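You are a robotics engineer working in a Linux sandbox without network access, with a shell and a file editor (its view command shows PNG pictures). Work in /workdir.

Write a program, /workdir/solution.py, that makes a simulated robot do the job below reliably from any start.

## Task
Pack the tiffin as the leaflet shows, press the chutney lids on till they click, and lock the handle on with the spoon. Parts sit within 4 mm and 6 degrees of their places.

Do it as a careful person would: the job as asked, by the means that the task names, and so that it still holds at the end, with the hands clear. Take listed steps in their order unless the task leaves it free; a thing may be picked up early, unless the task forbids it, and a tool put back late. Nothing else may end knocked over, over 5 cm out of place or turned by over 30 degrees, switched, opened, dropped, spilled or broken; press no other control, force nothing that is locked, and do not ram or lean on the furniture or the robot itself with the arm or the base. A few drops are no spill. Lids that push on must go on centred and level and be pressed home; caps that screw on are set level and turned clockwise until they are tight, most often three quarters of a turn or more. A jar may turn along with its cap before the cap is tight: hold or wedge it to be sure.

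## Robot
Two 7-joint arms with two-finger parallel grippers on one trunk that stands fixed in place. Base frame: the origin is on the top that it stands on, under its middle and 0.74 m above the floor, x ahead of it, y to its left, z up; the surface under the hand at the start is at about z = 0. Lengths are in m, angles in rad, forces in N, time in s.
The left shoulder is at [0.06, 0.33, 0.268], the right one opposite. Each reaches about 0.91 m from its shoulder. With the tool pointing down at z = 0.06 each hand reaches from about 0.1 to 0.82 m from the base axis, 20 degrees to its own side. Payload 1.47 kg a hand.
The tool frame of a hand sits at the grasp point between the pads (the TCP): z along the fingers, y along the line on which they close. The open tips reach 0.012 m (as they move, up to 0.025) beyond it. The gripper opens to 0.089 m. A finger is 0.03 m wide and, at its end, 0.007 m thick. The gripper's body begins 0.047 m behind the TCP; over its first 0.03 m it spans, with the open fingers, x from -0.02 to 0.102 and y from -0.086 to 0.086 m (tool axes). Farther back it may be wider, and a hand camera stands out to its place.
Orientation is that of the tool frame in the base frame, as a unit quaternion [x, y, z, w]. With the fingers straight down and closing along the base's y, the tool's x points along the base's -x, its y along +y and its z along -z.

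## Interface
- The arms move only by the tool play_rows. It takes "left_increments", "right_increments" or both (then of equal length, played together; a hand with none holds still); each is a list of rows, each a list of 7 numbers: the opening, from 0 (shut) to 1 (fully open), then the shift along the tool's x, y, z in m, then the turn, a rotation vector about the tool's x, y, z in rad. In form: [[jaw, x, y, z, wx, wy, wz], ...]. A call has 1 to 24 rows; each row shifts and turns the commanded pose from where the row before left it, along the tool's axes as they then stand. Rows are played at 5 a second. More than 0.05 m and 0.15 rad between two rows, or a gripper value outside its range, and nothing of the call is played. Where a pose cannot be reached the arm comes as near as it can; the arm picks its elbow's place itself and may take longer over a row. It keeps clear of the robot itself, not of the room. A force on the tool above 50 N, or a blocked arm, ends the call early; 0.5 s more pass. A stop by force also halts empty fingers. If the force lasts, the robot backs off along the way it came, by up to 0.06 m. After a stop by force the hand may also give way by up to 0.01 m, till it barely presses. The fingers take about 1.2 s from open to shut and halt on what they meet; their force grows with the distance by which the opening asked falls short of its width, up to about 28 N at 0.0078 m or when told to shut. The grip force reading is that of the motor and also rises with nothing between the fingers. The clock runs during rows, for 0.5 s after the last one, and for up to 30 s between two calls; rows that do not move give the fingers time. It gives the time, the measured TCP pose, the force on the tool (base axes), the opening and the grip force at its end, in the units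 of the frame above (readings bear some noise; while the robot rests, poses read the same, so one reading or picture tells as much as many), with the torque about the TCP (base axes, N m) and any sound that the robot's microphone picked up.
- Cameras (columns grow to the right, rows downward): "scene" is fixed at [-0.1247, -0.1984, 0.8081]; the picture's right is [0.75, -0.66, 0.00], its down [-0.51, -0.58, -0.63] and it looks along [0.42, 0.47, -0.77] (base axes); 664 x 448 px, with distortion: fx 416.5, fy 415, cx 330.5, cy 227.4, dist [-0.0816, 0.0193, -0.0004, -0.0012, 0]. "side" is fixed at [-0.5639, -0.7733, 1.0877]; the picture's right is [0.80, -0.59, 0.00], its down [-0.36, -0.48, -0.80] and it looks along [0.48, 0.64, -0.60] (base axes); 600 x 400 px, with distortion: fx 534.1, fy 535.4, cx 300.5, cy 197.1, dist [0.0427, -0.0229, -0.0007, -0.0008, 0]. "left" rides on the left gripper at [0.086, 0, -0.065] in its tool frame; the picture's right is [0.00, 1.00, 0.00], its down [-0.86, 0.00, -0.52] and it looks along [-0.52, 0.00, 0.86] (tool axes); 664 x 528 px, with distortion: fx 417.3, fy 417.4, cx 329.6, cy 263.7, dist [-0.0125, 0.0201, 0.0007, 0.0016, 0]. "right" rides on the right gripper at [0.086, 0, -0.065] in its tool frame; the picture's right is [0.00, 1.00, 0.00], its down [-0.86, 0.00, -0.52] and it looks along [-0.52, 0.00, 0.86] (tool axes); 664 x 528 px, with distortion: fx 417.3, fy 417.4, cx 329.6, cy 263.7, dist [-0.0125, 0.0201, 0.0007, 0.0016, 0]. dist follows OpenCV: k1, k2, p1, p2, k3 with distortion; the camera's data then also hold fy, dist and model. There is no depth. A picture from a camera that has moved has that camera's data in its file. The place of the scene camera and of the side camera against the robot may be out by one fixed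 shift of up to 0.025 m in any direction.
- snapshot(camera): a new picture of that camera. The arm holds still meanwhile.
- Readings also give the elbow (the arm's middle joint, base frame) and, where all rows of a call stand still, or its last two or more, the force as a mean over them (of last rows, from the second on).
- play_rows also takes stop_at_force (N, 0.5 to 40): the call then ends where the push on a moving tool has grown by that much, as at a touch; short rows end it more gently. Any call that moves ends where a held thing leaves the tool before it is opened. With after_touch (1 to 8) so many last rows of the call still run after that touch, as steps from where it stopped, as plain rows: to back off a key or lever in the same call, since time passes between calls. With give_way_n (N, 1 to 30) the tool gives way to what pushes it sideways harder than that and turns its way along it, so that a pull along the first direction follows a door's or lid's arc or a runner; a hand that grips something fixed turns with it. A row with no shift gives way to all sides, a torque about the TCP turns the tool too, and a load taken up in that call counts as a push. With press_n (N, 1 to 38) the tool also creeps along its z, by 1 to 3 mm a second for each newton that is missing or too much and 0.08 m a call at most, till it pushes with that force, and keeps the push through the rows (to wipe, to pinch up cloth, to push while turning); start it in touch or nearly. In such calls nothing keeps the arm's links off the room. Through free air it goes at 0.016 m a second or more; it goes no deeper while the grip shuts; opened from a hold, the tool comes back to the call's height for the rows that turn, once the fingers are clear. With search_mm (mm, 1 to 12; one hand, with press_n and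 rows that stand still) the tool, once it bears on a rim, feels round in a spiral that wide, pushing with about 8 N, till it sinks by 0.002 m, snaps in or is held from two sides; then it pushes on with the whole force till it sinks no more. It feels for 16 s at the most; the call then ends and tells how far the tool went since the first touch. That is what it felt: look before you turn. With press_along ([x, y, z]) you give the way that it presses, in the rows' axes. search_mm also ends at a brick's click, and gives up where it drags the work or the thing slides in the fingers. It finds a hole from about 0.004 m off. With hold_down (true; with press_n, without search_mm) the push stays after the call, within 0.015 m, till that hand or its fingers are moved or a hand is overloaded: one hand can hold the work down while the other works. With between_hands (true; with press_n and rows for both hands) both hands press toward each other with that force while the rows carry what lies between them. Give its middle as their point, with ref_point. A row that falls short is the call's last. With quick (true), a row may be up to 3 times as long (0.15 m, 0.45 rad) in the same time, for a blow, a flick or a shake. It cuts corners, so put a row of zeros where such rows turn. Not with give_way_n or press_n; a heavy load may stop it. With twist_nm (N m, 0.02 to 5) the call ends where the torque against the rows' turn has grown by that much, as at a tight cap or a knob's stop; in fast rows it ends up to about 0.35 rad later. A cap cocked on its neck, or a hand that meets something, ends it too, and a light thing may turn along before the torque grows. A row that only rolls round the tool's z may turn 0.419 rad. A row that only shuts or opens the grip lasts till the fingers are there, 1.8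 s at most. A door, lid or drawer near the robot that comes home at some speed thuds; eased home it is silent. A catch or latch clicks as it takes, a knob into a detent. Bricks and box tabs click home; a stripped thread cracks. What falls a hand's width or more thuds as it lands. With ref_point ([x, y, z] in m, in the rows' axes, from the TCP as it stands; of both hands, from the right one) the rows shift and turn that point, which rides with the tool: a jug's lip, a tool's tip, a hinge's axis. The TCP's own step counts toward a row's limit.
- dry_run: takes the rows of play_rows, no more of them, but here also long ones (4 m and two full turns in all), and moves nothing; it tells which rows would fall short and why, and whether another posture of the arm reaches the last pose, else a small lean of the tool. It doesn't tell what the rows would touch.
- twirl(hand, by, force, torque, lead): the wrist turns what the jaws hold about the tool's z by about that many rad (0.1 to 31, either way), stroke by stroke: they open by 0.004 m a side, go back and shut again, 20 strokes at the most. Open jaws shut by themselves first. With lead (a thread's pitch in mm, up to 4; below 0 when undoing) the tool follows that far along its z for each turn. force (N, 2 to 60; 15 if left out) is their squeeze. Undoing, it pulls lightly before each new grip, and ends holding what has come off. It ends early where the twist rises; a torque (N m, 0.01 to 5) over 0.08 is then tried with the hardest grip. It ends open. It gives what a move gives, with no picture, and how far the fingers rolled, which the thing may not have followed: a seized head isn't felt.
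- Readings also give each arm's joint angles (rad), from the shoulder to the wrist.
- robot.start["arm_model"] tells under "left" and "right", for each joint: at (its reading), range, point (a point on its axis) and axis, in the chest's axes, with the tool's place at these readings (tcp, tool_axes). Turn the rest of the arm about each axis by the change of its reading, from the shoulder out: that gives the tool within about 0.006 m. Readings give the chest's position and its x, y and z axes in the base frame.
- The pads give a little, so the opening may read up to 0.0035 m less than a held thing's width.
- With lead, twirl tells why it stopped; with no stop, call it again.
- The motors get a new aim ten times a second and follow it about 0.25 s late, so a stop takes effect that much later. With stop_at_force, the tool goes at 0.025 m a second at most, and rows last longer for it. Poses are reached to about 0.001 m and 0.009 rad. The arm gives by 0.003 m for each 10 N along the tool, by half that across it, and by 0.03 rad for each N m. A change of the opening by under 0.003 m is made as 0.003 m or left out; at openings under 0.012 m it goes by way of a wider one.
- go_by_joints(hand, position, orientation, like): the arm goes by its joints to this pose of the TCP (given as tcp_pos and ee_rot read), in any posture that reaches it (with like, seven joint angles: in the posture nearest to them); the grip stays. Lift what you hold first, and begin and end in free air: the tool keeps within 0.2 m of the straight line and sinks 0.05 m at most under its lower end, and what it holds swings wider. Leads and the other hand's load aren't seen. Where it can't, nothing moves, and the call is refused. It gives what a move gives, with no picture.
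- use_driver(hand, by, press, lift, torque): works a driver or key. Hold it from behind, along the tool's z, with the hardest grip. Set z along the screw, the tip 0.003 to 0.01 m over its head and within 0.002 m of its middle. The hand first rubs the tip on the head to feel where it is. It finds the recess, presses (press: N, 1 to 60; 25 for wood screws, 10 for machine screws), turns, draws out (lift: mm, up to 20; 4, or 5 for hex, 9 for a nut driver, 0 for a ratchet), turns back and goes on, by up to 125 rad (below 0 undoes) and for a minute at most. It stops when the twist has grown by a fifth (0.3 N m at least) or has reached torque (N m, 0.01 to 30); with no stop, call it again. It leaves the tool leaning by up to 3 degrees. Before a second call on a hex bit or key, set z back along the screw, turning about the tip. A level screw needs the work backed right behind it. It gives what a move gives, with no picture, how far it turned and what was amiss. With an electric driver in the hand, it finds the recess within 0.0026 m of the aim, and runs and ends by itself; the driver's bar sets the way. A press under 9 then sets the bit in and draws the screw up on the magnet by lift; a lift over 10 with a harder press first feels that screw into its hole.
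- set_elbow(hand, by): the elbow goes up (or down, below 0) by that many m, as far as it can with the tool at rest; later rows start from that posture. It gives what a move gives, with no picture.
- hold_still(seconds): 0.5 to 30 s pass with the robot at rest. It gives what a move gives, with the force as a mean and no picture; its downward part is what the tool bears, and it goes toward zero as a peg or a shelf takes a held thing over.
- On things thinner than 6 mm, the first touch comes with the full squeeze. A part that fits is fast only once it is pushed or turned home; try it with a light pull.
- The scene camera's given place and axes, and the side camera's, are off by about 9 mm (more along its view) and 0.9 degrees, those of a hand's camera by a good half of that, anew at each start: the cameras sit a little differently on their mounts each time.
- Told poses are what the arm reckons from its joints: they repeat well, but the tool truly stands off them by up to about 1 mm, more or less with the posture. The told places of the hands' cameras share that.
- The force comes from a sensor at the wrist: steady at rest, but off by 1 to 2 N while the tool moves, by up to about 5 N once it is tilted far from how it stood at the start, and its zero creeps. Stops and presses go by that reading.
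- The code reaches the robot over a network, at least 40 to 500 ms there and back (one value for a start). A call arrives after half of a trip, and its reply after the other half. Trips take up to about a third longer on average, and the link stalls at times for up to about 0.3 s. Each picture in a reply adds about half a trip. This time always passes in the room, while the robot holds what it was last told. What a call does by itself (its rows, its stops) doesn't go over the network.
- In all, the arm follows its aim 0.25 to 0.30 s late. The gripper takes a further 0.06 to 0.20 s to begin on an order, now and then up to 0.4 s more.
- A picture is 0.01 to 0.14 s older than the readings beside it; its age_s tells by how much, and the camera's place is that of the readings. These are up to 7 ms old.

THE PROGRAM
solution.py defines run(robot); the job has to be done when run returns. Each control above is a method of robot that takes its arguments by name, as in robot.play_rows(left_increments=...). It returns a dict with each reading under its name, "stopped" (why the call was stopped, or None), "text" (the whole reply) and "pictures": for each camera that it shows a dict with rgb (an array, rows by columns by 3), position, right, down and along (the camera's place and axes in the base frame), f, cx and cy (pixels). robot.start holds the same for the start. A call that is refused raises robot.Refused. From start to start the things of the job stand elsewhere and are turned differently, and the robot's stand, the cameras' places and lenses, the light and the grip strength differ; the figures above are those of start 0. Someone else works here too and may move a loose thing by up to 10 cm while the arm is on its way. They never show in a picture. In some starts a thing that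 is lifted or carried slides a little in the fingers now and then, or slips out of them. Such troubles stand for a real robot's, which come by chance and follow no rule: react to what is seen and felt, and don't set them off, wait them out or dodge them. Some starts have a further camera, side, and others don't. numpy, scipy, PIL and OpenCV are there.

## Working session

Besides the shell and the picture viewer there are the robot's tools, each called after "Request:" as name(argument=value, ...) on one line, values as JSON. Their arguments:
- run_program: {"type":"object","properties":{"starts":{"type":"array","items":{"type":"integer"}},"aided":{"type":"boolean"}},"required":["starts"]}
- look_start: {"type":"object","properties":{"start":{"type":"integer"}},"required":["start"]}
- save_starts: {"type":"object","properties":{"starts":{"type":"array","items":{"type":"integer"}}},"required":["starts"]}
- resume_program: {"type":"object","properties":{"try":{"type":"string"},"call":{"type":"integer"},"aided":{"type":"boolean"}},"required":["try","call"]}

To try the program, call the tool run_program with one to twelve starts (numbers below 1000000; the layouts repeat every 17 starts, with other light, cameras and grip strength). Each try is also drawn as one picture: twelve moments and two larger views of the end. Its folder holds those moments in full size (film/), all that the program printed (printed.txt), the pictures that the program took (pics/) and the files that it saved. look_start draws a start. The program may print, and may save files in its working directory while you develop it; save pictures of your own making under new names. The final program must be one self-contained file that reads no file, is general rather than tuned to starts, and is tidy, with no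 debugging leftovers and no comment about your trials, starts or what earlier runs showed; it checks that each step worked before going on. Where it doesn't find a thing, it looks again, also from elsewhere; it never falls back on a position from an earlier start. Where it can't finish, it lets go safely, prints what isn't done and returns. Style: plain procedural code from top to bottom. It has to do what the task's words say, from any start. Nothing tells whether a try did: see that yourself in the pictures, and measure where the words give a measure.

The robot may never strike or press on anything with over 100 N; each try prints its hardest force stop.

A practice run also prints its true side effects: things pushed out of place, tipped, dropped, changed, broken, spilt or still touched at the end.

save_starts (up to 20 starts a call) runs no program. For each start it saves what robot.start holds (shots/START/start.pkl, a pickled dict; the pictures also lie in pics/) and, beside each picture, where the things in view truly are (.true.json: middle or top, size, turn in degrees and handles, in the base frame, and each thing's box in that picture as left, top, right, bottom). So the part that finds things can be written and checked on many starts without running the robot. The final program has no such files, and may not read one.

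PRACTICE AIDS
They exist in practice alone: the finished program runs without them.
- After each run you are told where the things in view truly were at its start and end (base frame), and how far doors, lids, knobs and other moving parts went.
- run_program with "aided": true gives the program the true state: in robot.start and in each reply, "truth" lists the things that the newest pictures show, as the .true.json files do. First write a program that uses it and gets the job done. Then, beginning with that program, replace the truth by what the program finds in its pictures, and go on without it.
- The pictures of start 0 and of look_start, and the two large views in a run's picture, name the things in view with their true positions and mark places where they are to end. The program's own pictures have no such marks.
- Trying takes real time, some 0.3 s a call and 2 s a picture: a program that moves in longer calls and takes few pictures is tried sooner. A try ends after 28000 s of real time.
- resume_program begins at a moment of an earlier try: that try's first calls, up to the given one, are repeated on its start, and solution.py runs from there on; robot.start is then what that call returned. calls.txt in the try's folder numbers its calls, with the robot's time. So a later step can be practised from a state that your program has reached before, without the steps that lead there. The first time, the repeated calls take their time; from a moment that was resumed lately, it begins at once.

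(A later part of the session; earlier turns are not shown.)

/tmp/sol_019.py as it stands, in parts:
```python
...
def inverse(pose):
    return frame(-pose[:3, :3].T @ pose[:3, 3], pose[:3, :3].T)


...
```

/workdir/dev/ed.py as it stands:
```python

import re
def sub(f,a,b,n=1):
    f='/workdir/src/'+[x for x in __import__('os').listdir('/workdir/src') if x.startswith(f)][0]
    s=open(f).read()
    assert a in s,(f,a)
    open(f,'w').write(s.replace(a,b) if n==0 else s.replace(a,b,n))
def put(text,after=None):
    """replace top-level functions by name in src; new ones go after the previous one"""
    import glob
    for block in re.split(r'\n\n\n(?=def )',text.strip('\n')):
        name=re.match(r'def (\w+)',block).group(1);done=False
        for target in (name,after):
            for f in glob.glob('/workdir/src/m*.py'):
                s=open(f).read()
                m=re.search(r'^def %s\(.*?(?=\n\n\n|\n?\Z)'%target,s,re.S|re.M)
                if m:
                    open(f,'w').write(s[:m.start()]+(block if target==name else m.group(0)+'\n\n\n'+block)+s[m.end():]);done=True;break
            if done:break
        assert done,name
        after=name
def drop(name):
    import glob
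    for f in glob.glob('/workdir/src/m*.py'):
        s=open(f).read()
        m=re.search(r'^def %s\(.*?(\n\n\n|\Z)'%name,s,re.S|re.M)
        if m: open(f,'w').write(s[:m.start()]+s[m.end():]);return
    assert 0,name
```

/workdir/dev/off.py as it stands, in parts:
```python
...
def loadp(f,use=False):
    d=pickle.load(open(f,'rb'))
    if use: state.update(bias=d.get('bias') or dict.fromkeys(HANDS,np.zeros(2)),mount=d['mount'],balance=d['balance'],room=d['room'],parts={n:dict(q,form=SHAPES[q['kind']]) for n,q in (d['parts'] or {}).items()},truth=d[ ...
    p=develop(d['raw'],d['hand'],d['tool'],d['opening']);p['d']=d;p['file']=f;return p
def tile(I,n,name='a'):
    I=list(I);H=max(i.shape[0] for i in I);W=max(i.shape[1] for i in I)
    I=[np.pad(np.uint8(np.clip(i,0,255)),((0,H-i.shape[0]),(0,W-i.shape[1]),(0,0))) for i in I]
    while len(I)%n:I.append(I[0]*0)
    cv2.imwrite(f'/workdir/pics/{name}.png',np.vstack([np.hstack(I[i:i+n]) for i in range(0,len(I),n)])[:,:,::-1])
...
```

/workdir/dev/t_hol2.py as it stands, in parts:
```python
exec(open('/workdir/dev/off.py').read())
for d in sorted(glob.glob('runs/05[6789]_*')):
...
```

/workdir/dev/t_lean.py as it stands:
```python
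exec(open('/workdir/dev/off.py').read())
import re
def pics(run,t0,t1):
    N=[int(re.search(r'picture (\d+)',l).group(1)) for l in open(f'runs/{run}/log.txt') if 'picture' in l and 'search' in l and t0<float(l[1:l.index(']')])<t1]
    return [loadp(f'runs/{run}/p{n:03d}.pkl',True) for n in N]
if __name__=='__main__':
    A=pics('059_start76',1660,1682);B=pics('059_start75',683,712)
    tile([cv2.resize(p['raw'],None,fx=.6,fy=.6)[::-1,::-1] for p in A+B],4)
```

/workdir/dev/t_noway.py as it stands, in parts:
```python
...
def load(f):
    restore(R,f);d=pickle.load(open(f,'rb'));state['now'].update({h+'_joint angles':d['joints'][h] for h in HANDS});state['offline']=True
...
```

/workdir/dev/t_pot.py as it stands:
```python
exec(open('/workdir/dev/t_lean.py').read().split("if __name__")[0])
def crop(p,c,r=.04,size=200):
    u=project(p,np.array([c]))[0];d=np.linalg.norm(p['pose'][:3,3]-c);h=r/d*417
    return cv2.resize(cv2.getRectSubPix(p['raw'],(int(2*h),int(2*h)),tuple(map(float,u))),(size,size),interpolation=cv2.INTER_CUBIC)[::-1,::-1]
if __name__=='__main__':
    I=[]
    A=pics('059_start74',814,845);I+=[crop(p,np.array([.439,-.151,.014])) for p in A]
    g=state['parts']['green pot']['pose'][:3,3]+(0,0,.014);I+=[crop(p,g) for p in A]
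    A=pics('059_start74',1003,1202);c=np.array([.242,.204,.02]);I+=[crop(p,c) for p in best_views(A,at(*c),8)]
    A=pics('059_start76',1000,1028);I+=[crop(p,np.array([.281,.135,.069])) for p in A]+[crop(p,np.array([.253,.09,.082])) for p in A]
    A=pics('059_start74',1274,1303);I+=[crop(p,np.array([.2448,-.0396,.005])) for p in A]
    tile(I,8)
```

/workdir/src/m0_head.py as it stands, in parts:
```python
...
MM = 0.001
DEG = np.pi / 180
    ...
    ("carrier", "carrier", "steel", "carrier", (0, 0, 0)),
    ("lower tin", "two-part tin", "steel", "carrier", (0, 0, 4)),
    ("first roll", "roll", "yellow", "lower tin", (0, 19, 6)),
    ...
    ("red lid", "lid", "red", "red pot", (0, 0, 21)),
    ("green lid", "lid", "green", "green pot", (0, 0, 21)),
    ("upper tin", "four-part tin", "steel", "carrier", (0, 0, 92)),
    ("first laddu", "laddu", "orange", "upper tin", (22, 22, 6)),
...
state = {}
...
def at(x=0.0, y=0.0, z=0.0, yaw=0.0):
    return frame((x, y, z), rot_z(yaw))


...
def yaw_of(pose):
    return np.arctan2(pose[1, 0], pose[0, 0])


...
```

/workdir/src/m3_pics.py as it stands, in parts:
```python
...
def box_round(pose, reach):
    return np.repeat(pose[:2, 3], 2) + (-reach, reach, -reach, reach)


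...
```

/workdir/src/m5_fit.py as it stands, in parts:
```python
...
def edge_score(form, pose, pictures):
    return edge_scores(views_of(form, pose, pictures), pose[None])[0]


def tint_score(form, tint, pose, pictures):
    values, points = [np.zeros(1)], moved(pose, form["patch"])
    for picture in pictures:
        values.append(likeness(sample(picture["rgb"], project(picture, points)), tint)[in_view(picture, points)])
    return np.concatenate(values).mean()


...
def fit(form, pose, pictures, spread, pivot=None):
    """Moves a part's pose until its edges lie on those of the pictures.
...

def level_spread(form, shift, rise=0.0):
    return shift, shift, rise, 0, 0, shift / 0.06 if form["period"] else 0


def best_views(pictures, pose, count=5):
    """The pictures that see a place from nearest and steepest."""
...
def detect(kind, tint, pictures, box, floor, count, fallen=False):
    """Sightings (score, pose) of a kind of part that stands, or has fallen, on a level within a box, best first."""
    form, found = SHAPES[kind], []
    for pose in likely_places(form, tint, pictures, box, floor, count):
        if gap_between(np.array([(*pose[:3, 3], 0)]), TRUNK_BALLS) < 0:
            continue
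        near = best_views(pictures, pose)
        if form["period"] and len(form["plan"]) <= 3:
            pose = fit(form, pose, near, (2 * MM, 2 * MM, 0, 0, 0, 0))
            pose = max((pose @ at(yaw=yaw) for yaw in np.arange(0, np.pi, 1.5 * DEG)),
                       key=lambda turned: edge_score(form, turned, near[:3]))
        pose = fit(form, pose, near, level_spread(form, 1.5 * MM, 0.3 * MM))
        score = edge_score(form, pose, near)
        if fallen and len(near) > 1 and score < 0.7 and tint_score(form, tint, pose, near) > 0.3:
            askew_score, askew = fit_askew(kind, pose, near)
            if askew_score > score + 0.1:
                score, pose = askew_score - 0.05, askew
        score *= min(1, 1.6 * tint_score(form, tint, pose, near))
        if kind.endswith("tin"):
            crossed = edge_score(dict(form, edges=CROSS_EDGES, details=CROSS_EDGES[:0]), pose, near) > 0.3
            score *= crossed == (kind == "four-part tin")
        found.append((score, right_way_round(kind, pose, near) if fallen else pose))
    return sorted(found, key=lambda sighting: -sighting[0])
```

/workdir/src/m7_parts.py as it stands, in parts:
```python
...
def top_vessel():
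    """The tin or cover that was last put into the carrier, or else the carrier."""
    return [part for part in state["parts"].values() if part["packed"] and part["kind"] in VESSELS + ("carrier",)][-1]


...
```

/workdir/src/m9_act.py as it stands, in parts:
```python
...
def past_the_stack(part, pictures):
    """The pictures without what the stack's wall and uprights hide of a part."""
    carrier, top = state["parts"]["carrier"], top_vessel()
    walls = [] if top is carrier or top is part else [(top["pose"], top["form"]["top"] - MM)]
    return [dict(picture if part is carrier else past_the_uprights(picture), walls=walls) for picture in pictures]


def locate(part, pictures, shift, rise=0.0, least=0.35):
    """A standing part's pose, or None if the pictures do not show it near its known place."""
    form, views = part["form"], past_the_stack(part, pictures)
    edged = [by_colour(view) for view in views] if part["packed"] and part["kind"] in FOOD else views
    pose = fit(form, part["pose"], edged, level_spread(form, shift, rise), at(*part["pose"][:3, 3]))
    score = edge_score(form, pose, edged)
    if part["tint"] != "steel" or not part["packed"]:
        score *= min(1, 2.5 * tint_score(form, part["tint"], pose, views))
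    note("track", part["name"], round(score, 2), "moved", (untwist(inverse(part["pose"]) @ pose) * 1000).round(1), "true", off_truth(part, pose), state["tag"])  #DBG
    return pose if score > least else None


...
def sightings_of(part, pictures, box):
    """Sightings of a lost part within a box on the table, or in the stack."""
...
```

View /workdir/pics/a.png

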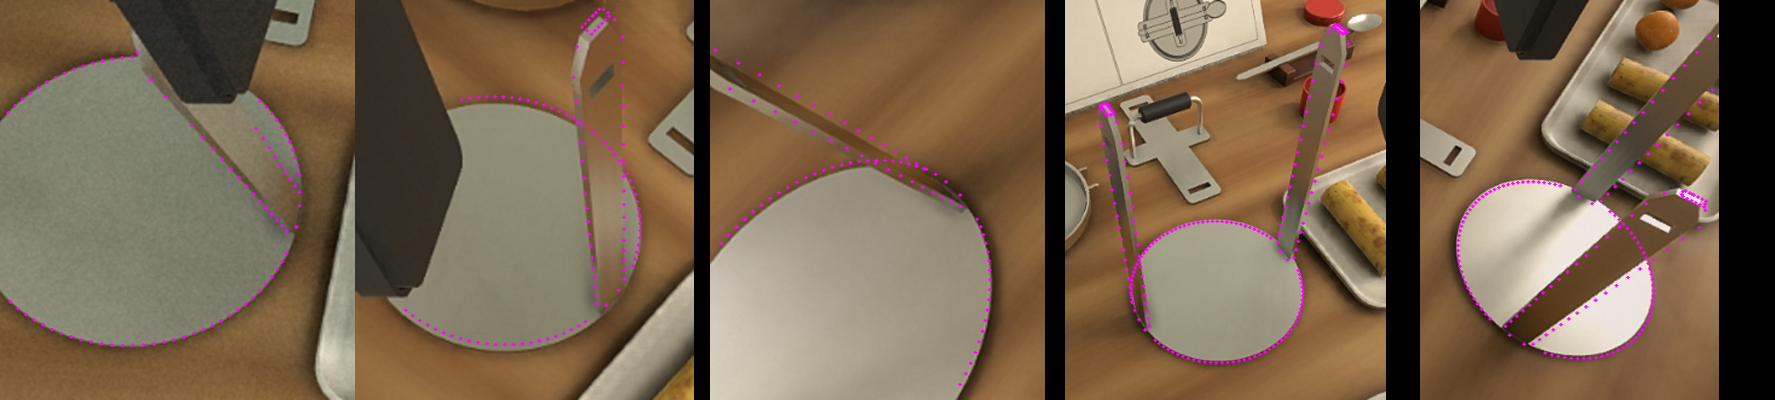

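```bash
cd /workdir; python3 - <<'E'
exec(open('dev/ed.py').read())
put('''
def fit_turn(form, pose, pictures):
    """The pose of a round part on a known spot, whichever way its ears, dividers or uprights point."""
    turned = [pose @ at(yaw=yaw) for yaw in np.arange(-90, 90, 1.5) * DEG]
    scores = np.array([edge_score(form, guess, pictures) for guess in turned])
    peaks = np.argsort(scores * (scores == ndimage.maximum_filter1d(scores, 9, mode="wrap")))[-3:]
    return max((fit(form, turned[peak], pictures, level_spread(form, 1.5 * MM, 0.3 * MM)) for peak in peaks),
               key=lambda fitted: edge_score(form, fitted, pictures))
''',after='level_spread')
sub('m5','''            pose = max((pose @ at(yaw=yaw) for yaw in np.arange(0, np.pi, 1.5 * DEG)),
                       key=lambda turned: edge_score(form, turned, near[:3]))
        pose = fit(form, pose, near, level_spread(form, 1.5 * MM, 0.3 * MM))
''','''        else:
            pose = fit(form, pose, near, level_spread(form, 1.5 * MM, 0.3 * MM))
''')
sub('m5','pose = fit(form, pose, near, (2 * MM, 2 * MM, 0, 0, 0, 0))','pose = fit_turn(form, fit(form, pose, near, (2 * MM, 2 * MM, 0, 0, 0, 0)), near)')
E
cat > dev/t_turn.py <<'E'
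exec(open('/workdir/dev/off.py').read())
for d in sys.argv[1:]:
    F=sorted(glob.glob(d+'/p*.pkl'))
    k=next(i for i in range(20,len(F)) if pickle.load(open(F[i],'rb'))['tag']=='inspect')
    loadp(F[k],True);A=[loadp(f) for f in F[:k]];o=[]
    for n in ('carrier','cover','upper tin','lower tin'):
        q=state['parts'][n];p=q['pose'];form=q['form'];V=best_views(A,p);b=fit_turn(form,p,V)
        alt=max(edge_score(form,fit(form,b@at(yaw=y*DEG),V,level_spread(form,1.5*MM,.3*MM)),V) for y in (19,-19,90))
        o.append('%s %.0f %.2f/%.2f'%(n[:3],yaw_of(inverse(p)@b)/DEG,edge_score(form,b,V),edge_score(form,b,V)-alt))
    print(d[5:],*o,flush=True)
E
(python3 dev/t_turn.py runs/058* runs/063* > /tmp/t1.txt 2>&1 &); python3 dev/t_turn.py runs/064* runs/059*; sleep 3; cat /tmp/t1.txt
```

```text
064_start81 car 0 0.79/0.23 cov -0 0.93/0.09 upp -0 0.84/0.07 low -0 0.83/0.17
064_start82 car 0 0.83/0.20 cov 0 0.95/0.08 upp 0 0.85/0.09 low 0 0.85/0.18
064_start83 car -0 0.81/0.16 cov -0 0.93/0.10 upp 0 0.82/0.08 low 0 0.85/0.16
064_start84 car -0 0.78/0.18 cov 0 0.90/0.09 upp 0 0.82/0.07 low -0 0.86/0.17
064_start85 car -18 0.64/0.12 cov -0 0.92/0.09 upp -0 0.77/0.10 low 0 0.79/0.17
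064_start86 car -0 0.78/0.20 cov 0 0.92/0.09 upp 0 0.84/0.08 low 0 0.84/0.19
064_start87 car 0 0.75/0.24 cov 0 0.90/0.11 upp 0 0.69/0.05 low 0 0.77/0.16
064_start88 car -0 0.79/0.20 cov -0 0.91/0.09 upp -0 0.78/0.08 low -0 0.87/0.18
059_start73 car -0 0.76/0.22 cov -0 0.95/0.10 upp -0 0.82/0.08 low 0 0.87/0.19
059_start74 car -0 0.78/0.20 cov -0 0.92/0.09 upp 0 0.85/0.09 low 0 0.85/0.15
059_start75 car -0 0.80/0.22 cov 0 0.93/0.10 upp -0 0.84/0.09 low -0 0.86/0.16
059_start76 car -0 0.82/0.28 cov -0 0.93/0.10 upp -0 0.78/0.07 low 0 0.84/0.18
058_start65 car 0 0.74/0.16 cov -0 0.95/0.08 upp -0 0.86/0.10 low 0 0.83/0.17
058_start66 car -0 0.82/0.19 cov 0 0.94/0.09 upp 0 0.82/0.08 low -0 0.84/0.16
058_start67 car 0 0.80/0.24 cov 0 0.94/0.09 upp 0 0.84/0.08 low 0 0.86/0.19
058_start68 car 0 0.84/0.20 cov -0 0.96/0.11 upp 0 0.78/0.08 low 0 0.74/0.15
058_start69 car 0 0.81/0.18 cov 0 0.89/0.10 upp -0 0.87/0.09 low 0 0.88/0.16
058_start70 car 0 0.80/0.23 cov 0 0.91/0.10 upp -0 0.81/0.07 low 0 0.83/0.17
058_start71 car 0 0.81/0.28 cov -0 0.92/0.10 upp -0 0.80/0.08 low 0 0.86/0.20
058_start72 car -0 0.79/0.20 cov 0 0.91/0.10 upp 0 0.85/0.07 low -0 0.88/0.16
063_start77 car 0 0.83/0.21 cov 0 0.94/0.09 upp 0 0.84/0.11 low -0 0.86/0.17
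063_start78 car 0 0.78/0.19 cov -0 0.92/0.09 upp -0 0.75/0.10 low -0 0.79/0.12
063_start79 car -0 0.81/0.17 cov 0 0.93/0.11 upp -0 0.83/0.07 low -0 0.84/0.16
063_start80 car 0 0.82/0.26 cov 0 0.89/0.09 upp 0 0.80/0.08 low 0 0.83/0.15
```

```bash
cd /workdir; python3 - <<'E'
exec(open('dev/ed.py').read())
sub('m9','''    pose = fit(form, part["pose"], edged, level_spread(form, shift, rise), at(*part["pose"][:3, 3]))
''','''    empty_carrier = part["kind"] == "carrier" and part is top_vessel()
    pose = fit_turn(form, part["pose"], views) if empty_carrier and len(views) > 1 else part["pose"]
    pose = fit(form, pose, edged, level_spread(form, shift, rise), at(*pose[:3, 3]))
''')
E
cat > dev/t_81.py <<'E'
exec(open('/workdir/dev/t_pot.py').read().split("if __name__=='__main__':\n    I")[0])
I=[]
for run,t0,t1,name,c in (('064_start81',882,918,'green pot',(.57,-.08)),('064_start81',1032,1078,'green pot',(.57,-.08)),('064_start87',1335,1371,'green lid',(.72,-.04))):
    A=pics(run,t0,t1);part=state['parts'][name]
    s,p=max(sightings_of(part,A,box_round(at(*c),.14)),key=lambda a:a[0]);V=best_views(past_the_stack(part,A),p)
    print(round(s,2),[(round(float(edge_score(part['form'],p,[v])),2),round(float(tint_score(part['form'],'green',p,[v])),2)) for v in V])
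    I+=[crop(v,np.array([*c,.015]),.08,300) for v in A]+[np.zeros((300,300,3))]*(4-len(A))
tile(I,4)
E
python3 dev/t_81.py
```

```text
0.5 [(0.32, 0.55), (-0.04, 0.41), (0.74, 0.89), (0.81, 0.64)]
0.47 [(0.81, 0.66), (0.41, 0.67), (0.72, 0.88), (-0.07, 0.1)]
0.73 [(0.7, 0.89), (0.67, 0.84), (0.78, 0.88)]
```

View /workdir/pics/a.png

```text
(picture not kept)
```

```bash
cd /workdir; ls; ls dev; wc -l src/*.py; cat src/m5_fit.py
```

```text
dev
pics
runs
shots
solution.py
src
src_bak1
src_bak2
src_bak3
src_bak4
src_bak5
src_bak6
src_bak7
src_bak8
start0
t1.py
t10.py
t11.py
t12.py
t2.py
t3.py
t4.py
t5.py
t6.py
t7.py
t8.py
t9.py
build.py
calx.py
ed.py
fake.py
gridf.py
judge.py
lay.py
lg.sh
lint.py
mkres.sh
mont.py
off.py
prof.py
r_pano.py
r_survey.py
rooms.pkl
t_81.py
t_85.py
t_fell.py
t_fp.py
t_hol.py
t_hol2.py
t_hold.py
t_insp.py
t_lad.py
t_lad2.py
t_lad3.py
t_lad4.py
t_lay.py
t_lean.py
t_lean2.py
t_map.py
t_moved.py
t_moved2.py
t_noway.py
t_pot.py
t_ref.py
t_right.py
t_roll.py
t_roll2.py
t_seat.py
t_slide.py
t_turn.py
x.py
x2.py
x_aim.py
x_all.py
x_all2.py
x_base.py
x_drop.py
x_kin.py
x_roll.py
x_safe.py
x_self.py
x_wrap.py
    73 src/dbg.py
   107 src/m0_head.py
   215 src/m1_arm.py
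   110 src/m2_move.py
   188 src/m3_pics.py
    86 src/m4_shapes.py
   277 src/m5_fit.py
    71 src/m6_look.py
   133 src/m7_parts.py
   306 src/m8_plan.py
   633 src/m9_act.py
  2199 total


# ---------------------------------------------------------------- finding parts in pictures

def likeness(rgb, tint):
    red, green, red_spread, green_spread = TINTS[tint]
    colour = shares(rgb)
    return np.exp(-0.5 * (((colour[..., 0] - red) / red_spread) ** 2 + ((colour[..., 1] - green) / green_spread) ** 2))


def edge_field(rgb, faint):
    """The way across the edge at each pixel as a doubled angle; its length nears 1 where the edge is plain."""
    across, down = (cv2.Scharr(rgb, cv2.CV_32F, *order, scale=1 / 32) for order in ((1, 0), (0, 1)))
    xx, yy, xy = (cv2.transform(a * b, np.ones((1, 3))) for a, b in ((across, across), (down, down), (across, down)))
    return np.dstack([xx - yy, 2 * xy]) / (xx + yy + faint ** 2)[..., None]


def by_colour(picture):
    """The picture with its changes of brightness played down, so that shade and bare steel show little edge."""
    rgb = np.float32(400 * shares(picture["rgb"]) + 0.3 * picture["rgb"])
    return dict(picture, rgb=rgb, field=edge_field(rgb, 8))


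def doubled(normals):
    return np.c_[normals[:, 0] ** 2 - normals[:, 1] ** 2, 2 * normals[:, 0] * normals[:, 1]]


def behind_wall(points, eye, pose, height):
    """Which points the round wall of a tin, or of the stack, hides from the eye."""
    start = moved(inverse(pose), points)
    way = moved(inverse(pose), eye) - start
    a, b = (way[:, :2] ** 2).sum(axis=1) + 1e-12, (way[:, :2] * start[:, :2]).sum(axis=1)
    root = b * b - a * ((start[:, :2] ** 2).sum(axis=1) - 0.0585 ** 2)
    crossings = (-b + np.sqrt(np.maximum(root, 0)) * np.array([[1], [-1]])) / a
    return (root > 0) & np.any((crossings > 0) & (start[:, 2] + crossings * way[:, 2] < height), axis=0)


def in_view(picture, points, walls=()):
    """Which points a picture shows, past its own walls and some more."""
    shown = sample(picture["seen"], project(picture, points)) > 0
    for wall in [*picture.get("walls", ()), *walls]:
        shown &= ~behind_wall(points, picture["pose"][:3, 3], *wall)
    return shown


def facing(picture, pose):
    """How squarely a pose's z axis points at a picture's camera, from -1 to 1."""
    eye = moved(inverse(pose), picture["pose"][:3, 3])
    return eye[2] / np.linalg.norm(eye)


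def edges_in_view(form, pose, picture):
    """The edge points of a part that a picture shows, in the part's frame, and the way across each in the picture."""
    outlines = []
    for body in form["bodies"]:
        corners = cv2.convexHull(np.float32(project(picture, moved(pose, body))), returnPoints=False).ravel()
        outlines.append(body[np.r_[corners, corners[0]]])
    edges = dotted(outlines, 2 * MM if len(outlines) == 1 else 10 * MM)
    if not outlines or facing(picture, pose @ at(z=form["top"])) > 0:
        edges = np.vstack([form["edges"], form["details"], edges])
    points = moved(pose, edges[:, :3])
    pixels = project(picture, points)
    along = project(picture, moved(pose, edges[:, :3] + 0.2 * MM * edges[:, 3:])) - pixels
    shown = in_view(picture, points, [(pose, form["top"] - MM)] if form["plan"][0, 2] == 60 * MM else [])
    normals = along[:, ::-1] * (1, -1) / (np.linalg.norm(along, axis=1, keepdims=True) + 1e-9)
    return edges[shown], normals[shown]


def views_of(form, pose, pictures):
    views = [(picture, *edges_in_view(form, pose, picture)) for picture in pictures]
    return [(picture, edges[:, :3], normals) for picture, edges, normals in views if len(edges) >= 8]


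def edge_scores(views, poses):
    """How well the edges agree with the pictures, from 0 to 1, for each of several nearby poses."""
    total = np.zeros(len(poses))
    for picture, points, normals in views:
        pixels = project(picture, points @ poses[:, :3, :3].transpose(0, 2, 1) + poses[:, None, :3, 3])
        total += (sample(picture["field"], pixels) * doubled(normals)).sum(axis=(1, 2))
    return total / max(16, sum(len(points) for _, points, _ in views))


def edge_score(form, pose, pictures):
    return edge_scores(views_of(form, pose, pictures), pose[None])[0]


def tint_score(form, tint, pose, pictures):
    values, points = [np.zeros(1)], moved(pose, form["patch"])
    for picture in pictures:
        values.append(likeness(sample(picture["rgb"], project(picture, points)), tint)[in_view(picture, points)])
    return np.concatenate(values).mean()


def nearest_edges(picture, pixels, normals, reach):
    """How far along each normal the picture's edge lies, in pixels, and how plain it is."""
    steps = np.arange(-2 * reach - 1, 2 * reach + 1.1, 0.25)
    profile = sample(picture["rgb"], pixels[:, None] + steps[:, None] * normals[:, None])
    slope = np.linalg.norm(ndimage.gaussian_filter1d(profile, 2, axis=1, order=1, mode="nearest"), axis=2) * 4
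    before, here, after = slope[:, :-2], slope[:, 1:-1], slope[:, 2:]
    merit = ((here >= before) & (here > after)) * here / (here + 12) * np.exp(-0.5 * (steps[1:-1] / reach) ** 2)
    best = (np.arange(len(pixels)), merit.argmax(axis=1))
    between = (after[best] - before[best]) / (2 * (2 * here[best] - before[best] - after[best]) + 1e-6)
    plain = (merit[best] > 0) * here[best] ** 2 / (here[best] ** 2 + 40)
    return steps[1:-1][best[1]] + 0.25 * np.clip(between, -1, 1), plain


def as_seen(form, pose, picture):
    """A part's shape made of the very edges that a picture shows along its own; a later picture then tells how it moved."""
    edges, normals = edges_in_view(form, pose, picture)
    pixels, lens, found = project(picture, moved(pose, edges[:, :3])), inverse(picture["pose"]) @ pose, []
    across = normals @ lens[:2, :3] * moved(lens, edges[:, :3])[:, 2:] / picture["lens"][0, 0]
    for start in range(-12, 13, 4):
        steps, plain = nearest_edges(picture, pixels + start * normals, normals, 1.5)
        found.append(np.c_[edges[:, :3] + (start + steps)[:, None] * across, edges[:, 3:]][(plain > 0.5) & (abs(steps) < 2)])
    return dict(form, edges=np.vstack(found), details=edges[:0], bodies=[])


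def fit(form, pose, pictures, spread, pivot=None):
    """Moves a part's pose until its edges lie on those of the pictures.

    spread is how far it may be off: three shifts and three turns in the axes of pivot.
    """
    pivot, spread = pose if pivot is None else pivot, np.array(spread) + 1e-7
    rest = inverse(pivot) @ pose
    views, chance, six = views_of(form, pose, pictures), np.random.default_rng(0), np.zeros(6)
    scatters = [chance.normal(size=(300, 6)) * width for width in (1, 0.7, 0.4, 0.25, 0.15, 0.08)]
    for steps in scatters + [np.outer(np.linspace(-2.5, 2.5, 100), np.eye(6)[5])]:
        tries = six + np.vstack([np.zeros(6), steps]) * spread
        poses = np.tile(np.eye(4), (len(tries), 1, 1))
        poses[:, :3, 3], poses[:, :3, :3] = tries[:, :3], Rotation.from_rotvec(tries[:, 3:]).as_matrix()
        six = tries[(edge_scores(views, pivot @ poses @ rest) - 0.003 * ((tries / spread) ** 2).sum(axis=1)).argmax()]
    for reach in (2.5, 2, 1.5, 1.5):
        poses = [pivot @ twist(six + change) @ rest for change in np.vstack([np.zeros(6), np.diag(spread) * 0.01])]
        rows = [np.zeros((0, 8))]
        for picture, points, normals in views_of(form, poses[0], pictures):
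            pixels = np.array([project(picture, moved(nearby, points)) for nearby in poses])
            slopes = ((pixels[1:] - pixels[0]) * normals).sum(axis=2).T * 100
            rows.append(np.column_stack([slopes, *nearest_edges(picture, pixels[0], normals, reach)]))
        rows, step = np.vstack(rows), np.zeros(6)
        for _ in range(5):
            weight = rows[:, 7] / (1 + ((rows[:, 6] - rows[:, :6] @ step) / (0.5 * reach)) ** 2)
            weighted = rows[:, :6].T * weight
            step = np.linalg.solve(weighted @ rows[:, :6] + np.eye(6), weighted @ rows[:, 6] - six / spread)
        six = six + step * spread
    return pivot @ twist(six) @ rest


def level_spread(form, shift, rise=0.0):
    return shift, shift, rise, 0, 0, shift / 0.06 if form["period"] else 0


def fit_turn(form, pose, pictures):
    """The pose of a round part on a known spot, whichever way its ears, dividers or uprights point."""
    turned = [pose @ at(yaw=yaw) for yaw in np.arange(-90, 90, 1.5) * DEG]
    scores = np.array([edge_score(form, guess, pictures) for guess in turned])
    peaks = np.argsort(scores * (scores == ndimage.maximum_filter1d(scores, 9, mode="wrap")))[-3:]
    return max((fit(form, turned[peak], pictures, level_spread(form, 1.5 * MM, 0.3 * MM)) for peak in peaks),
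               key=lambda fitted: edge_score(form, fitted, pictures))


def best_views(pictures, pose, count=5):
    """The pictures that see a place from nearest and steepest."""
    def cost(picture):
        way = picture["pose"][:3, 3] - pose[:3, 3]
        return way @ way / way[2]
    near = moved(pose, ring(0.03, 0.02)[::9])
    return sorted((picture for picture in pictures if sample(picture["seen"], project(picture, near)).mean() > 0.6),
                  key=cost)[:count]


def likely_places(form, tint, pictures, box, floor, count):
    """Rough poses at which the pictures, laid flat at the part's height, show its outline and its colour."""
    step = 1.5 * MM
    size = int((np.hypot(*form["plan"][:, :2].T) + form["plan"][:, 2]).max() / step) + 3
    grid = level_grid(np.add(box, np.array([-1, 1, -1, 1]) * size * step), floor + form["level"], step).astype(np.float32)
    layers, weights = np.zeros(grid.shape, np.float32), np.full(grid.shape[:2], 0.05, np.float32)
    for picture in pictures:
        eye = picture["pose"][:3, 3]
        near = np.ix_(abs(grid[:, 0, 1] - eye[1]) < 0.4, abs(grid[0, :, 0] - eye[0]) < 0.4)
        if min(grid[near].shape) < 3:
            continue
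        pixels = project(picture, grid[near])
        flat = cv2.GaussianBlur(sample(picture["rgb"], pixels), (0, 0), 0.6)
        weight = sample(picture["seen"], pixels) * ((eye[2] - grid[0, 0, 2]) / np.linalg.norm(grid[near] - eye, axis=2)) ** 4
        layers[near] += np.dstack([edge_field(flat, 8), likeness(flat, tint)]) * weight[..., None]
        weights[near] += weight
    layers = cv2.split(layers / weights[..., None])
    outlines = [body[np.r_[corners, corners[0]]] for body in form["bodies"]
                for corners in [cv2.convexHull(np.float32(body[:, :2]), returnPoints=False).ravel()]]
    edges = form["edges"][abs(form["edges"][:, 2] - form["level"]) < 2 * MM]
    edges = dotted(outlines, 2 * MM) if len(outlines) == 1 else np.vstack(
        [edges, form["details"][(abs(form["details"][:, 2] - form["level"]) < 5 * MM) & (len(form["plan"]) > 3)][::2]])
    best, best_yaw = np.zeros(weights.shape), np.zeros(weights.shape)
    for yaw in np.arange(0, form["period"], 2 / size) if len(form["plan"]) > 3 else [0.0]:
        stencil = np.zeros((2 * size + 1, 2 * size + 1, 3), np.float32)
        cells = np.int32(np.round(moved(at(yaw=yaw), edges[:, :3]) / step)) + size
        np.add.at(stencil[..., :2], (cells[:, 1], cells[:, 0]), -doubled(moved(at(yaw=yaw), edges[:, 3:])) / len(cells))
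        cells = np.int32(np.round(moved(at(yaw=yaw), form["patch"]) / step)) + size
        np.add.at(stencil[..., 2], (cells[:, 1], cells[:, 0]), 1 / len(cells))
        first, second, colour = (cv2.filter2D(layer, -1, mask, borderType=cv2.BORDER_CONSTANT)
                                 for layer, mask in zip(layers, cv2.split(stencil)))
        score = (first + second) * (colour + 0.1)
        best_yaw[score > best] = yaw
        best = np.maximum(best, score)
    peaks = np.argwhere((best == ndimage.maximum_filter(best, 15)) & (best > 0.04))
    peaks = sorted(map(tuple, peaks), key=lambda peak: -best[peak])[:count]
    return [at(*grid[peak][:2], floor, best_yaw[peak]) for peak in peaks]


def hulls_of(kind, pose):
    """Convex pieces that cover a part, as corner points."""
    return [moved(pose, np.vstack([ring(radius, 0), ring(radius, top)]) + (x, y, 0))
            for x, y, radius, top in SHAPES[kind]["plan"]]


def lowest_of(kind, pose):
    return np.vstack(hulls_of(kind, pose))[:, 2].min()


def tipped(form, tilt):
    """The pose of a round part that touches the ground at some tilt, with its middle over the origin."""
    height = form["top"] / 2 * abs(np.cos(tilt)) + form["plan"][0, 2] * np.sin(tilt)
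    return frame((0, 0, height), rot_y(tilt)) @ at(z=-form["top"] / 2)


def hollowness(form, pose, pictures):
    """How many times brighter the rim at the top of a pot or lid looks than what lies just inside it."""
    rings, ratios = [moved(pose, ring(form["plan"][0, 2] - inset * MM, form["top"])) for inset in (1.2, 4)], []
    for picture in pictures:
        rim, inside = (sample(picture["rgb"], project(picture, points)).max(axis=1) + 1 for points in rings)
        ratios += list((rim / inside)[in_view(picture, rings[0]) & (facing(picture, pose) > 0.25)])
    return np.median(ratios) if len(ratios) > 30 else 1.02


def right_way_round(kind, pose, pictures):
    """The pose, but that of a pot or lid with its y axis level, and turned over if its hollow shows at the wrong end."""
    if kind not in CUPS:
        return pose
    pose = pose @ at(yaw=np.arctan2(pose[2, 1], pose[2, 0]))
    ends = (pose, pose @ tipped(SHAPES[kind], np.pi))
    return (max if kind == "pot" else min)(ends, key=lambda end: hollowness(SHAPES[kind], end, pictures))


def fit_askew(kind, pose, pictures):
    """The score and the pose, near a level one, of a part that may rest or lean on something, or lie on its side."""
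    form, fits = SHAPES[kind], [(0, pose)]
    tilts, step, play = ((0,), 360, 0) if kind == "laddu" else ((12, 40, 90), 30, 9) if kind in CUPS else ((6, 18), 60, 4)
    for tilt, way in itertools.product(tilts, np.arange(0, 360, step) * DEG):
        start = pose @ at(yaw=way) @ tipped(form, tilt * DEG) @ at(yaw=-way)
        askew = fit(form, start, pictures, [3 * MM] * 3 + [play * DEG] * 3, start @ at(z=form["top"] / 2))
        if lowest_of(kind, askew) > pose[2, 3] - 4 * MM:
            fits.append((edge_score(form, askew, pictures), askew))
    return max(fits, key=lambda pair: pair[0])


def detect(kind, tint, pictures, box, floor, count, fallen=False):
    """Sightings (score, pose) of a kind of part that stands, or has fallen, on a level within a box, best first."""
    form, found = SHAPES[kind], []
    for pose in likely_places(form, tint, pictures, box, floor, count):
        if gap_between(np.array([(*pose[:3, 3], 0)]), TRUNK_BALLS) < 0:
            continue
        near = best_views(pictures, pose)
        if form["period"] and len(form["plan"]) <= 3:
            pose = fit_turn(form, fit(form, pose, near, (2 * MM, 2 * MM, 0, 0, 0, 0)), near)
        else:
            pose = fit(form, pose, near, level_spread(form, 1.5 * MM, 0.3 * MM))
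        score = edge_score(form, pose, near)
        if fallen and len(near) > 1 and score < 0.7 and tint_score(form, tint, pose, near) > 0.3:
            askew_score, askew = fit_askew(kind, pose, near)
            if askew_score > score + 0.1:
                score, pose = askew_score - 0.05, askew
        score *= min(1, 1.6 * tint_score(form, tint, pose, near))
        if kind.endswith("tin"):
            crossed = edge_score(dict(form, edges=CROSS_EDGES, details=CROSS_EDGES[:0]), pose, near) > 0.3
            score *= crossed == (kind == "four-part tin")
        found.append((score, right_way_round(kind, pose, near) if fallen else pose))
    return sorted(found, key=lambda sighting: -sighting[0])
```

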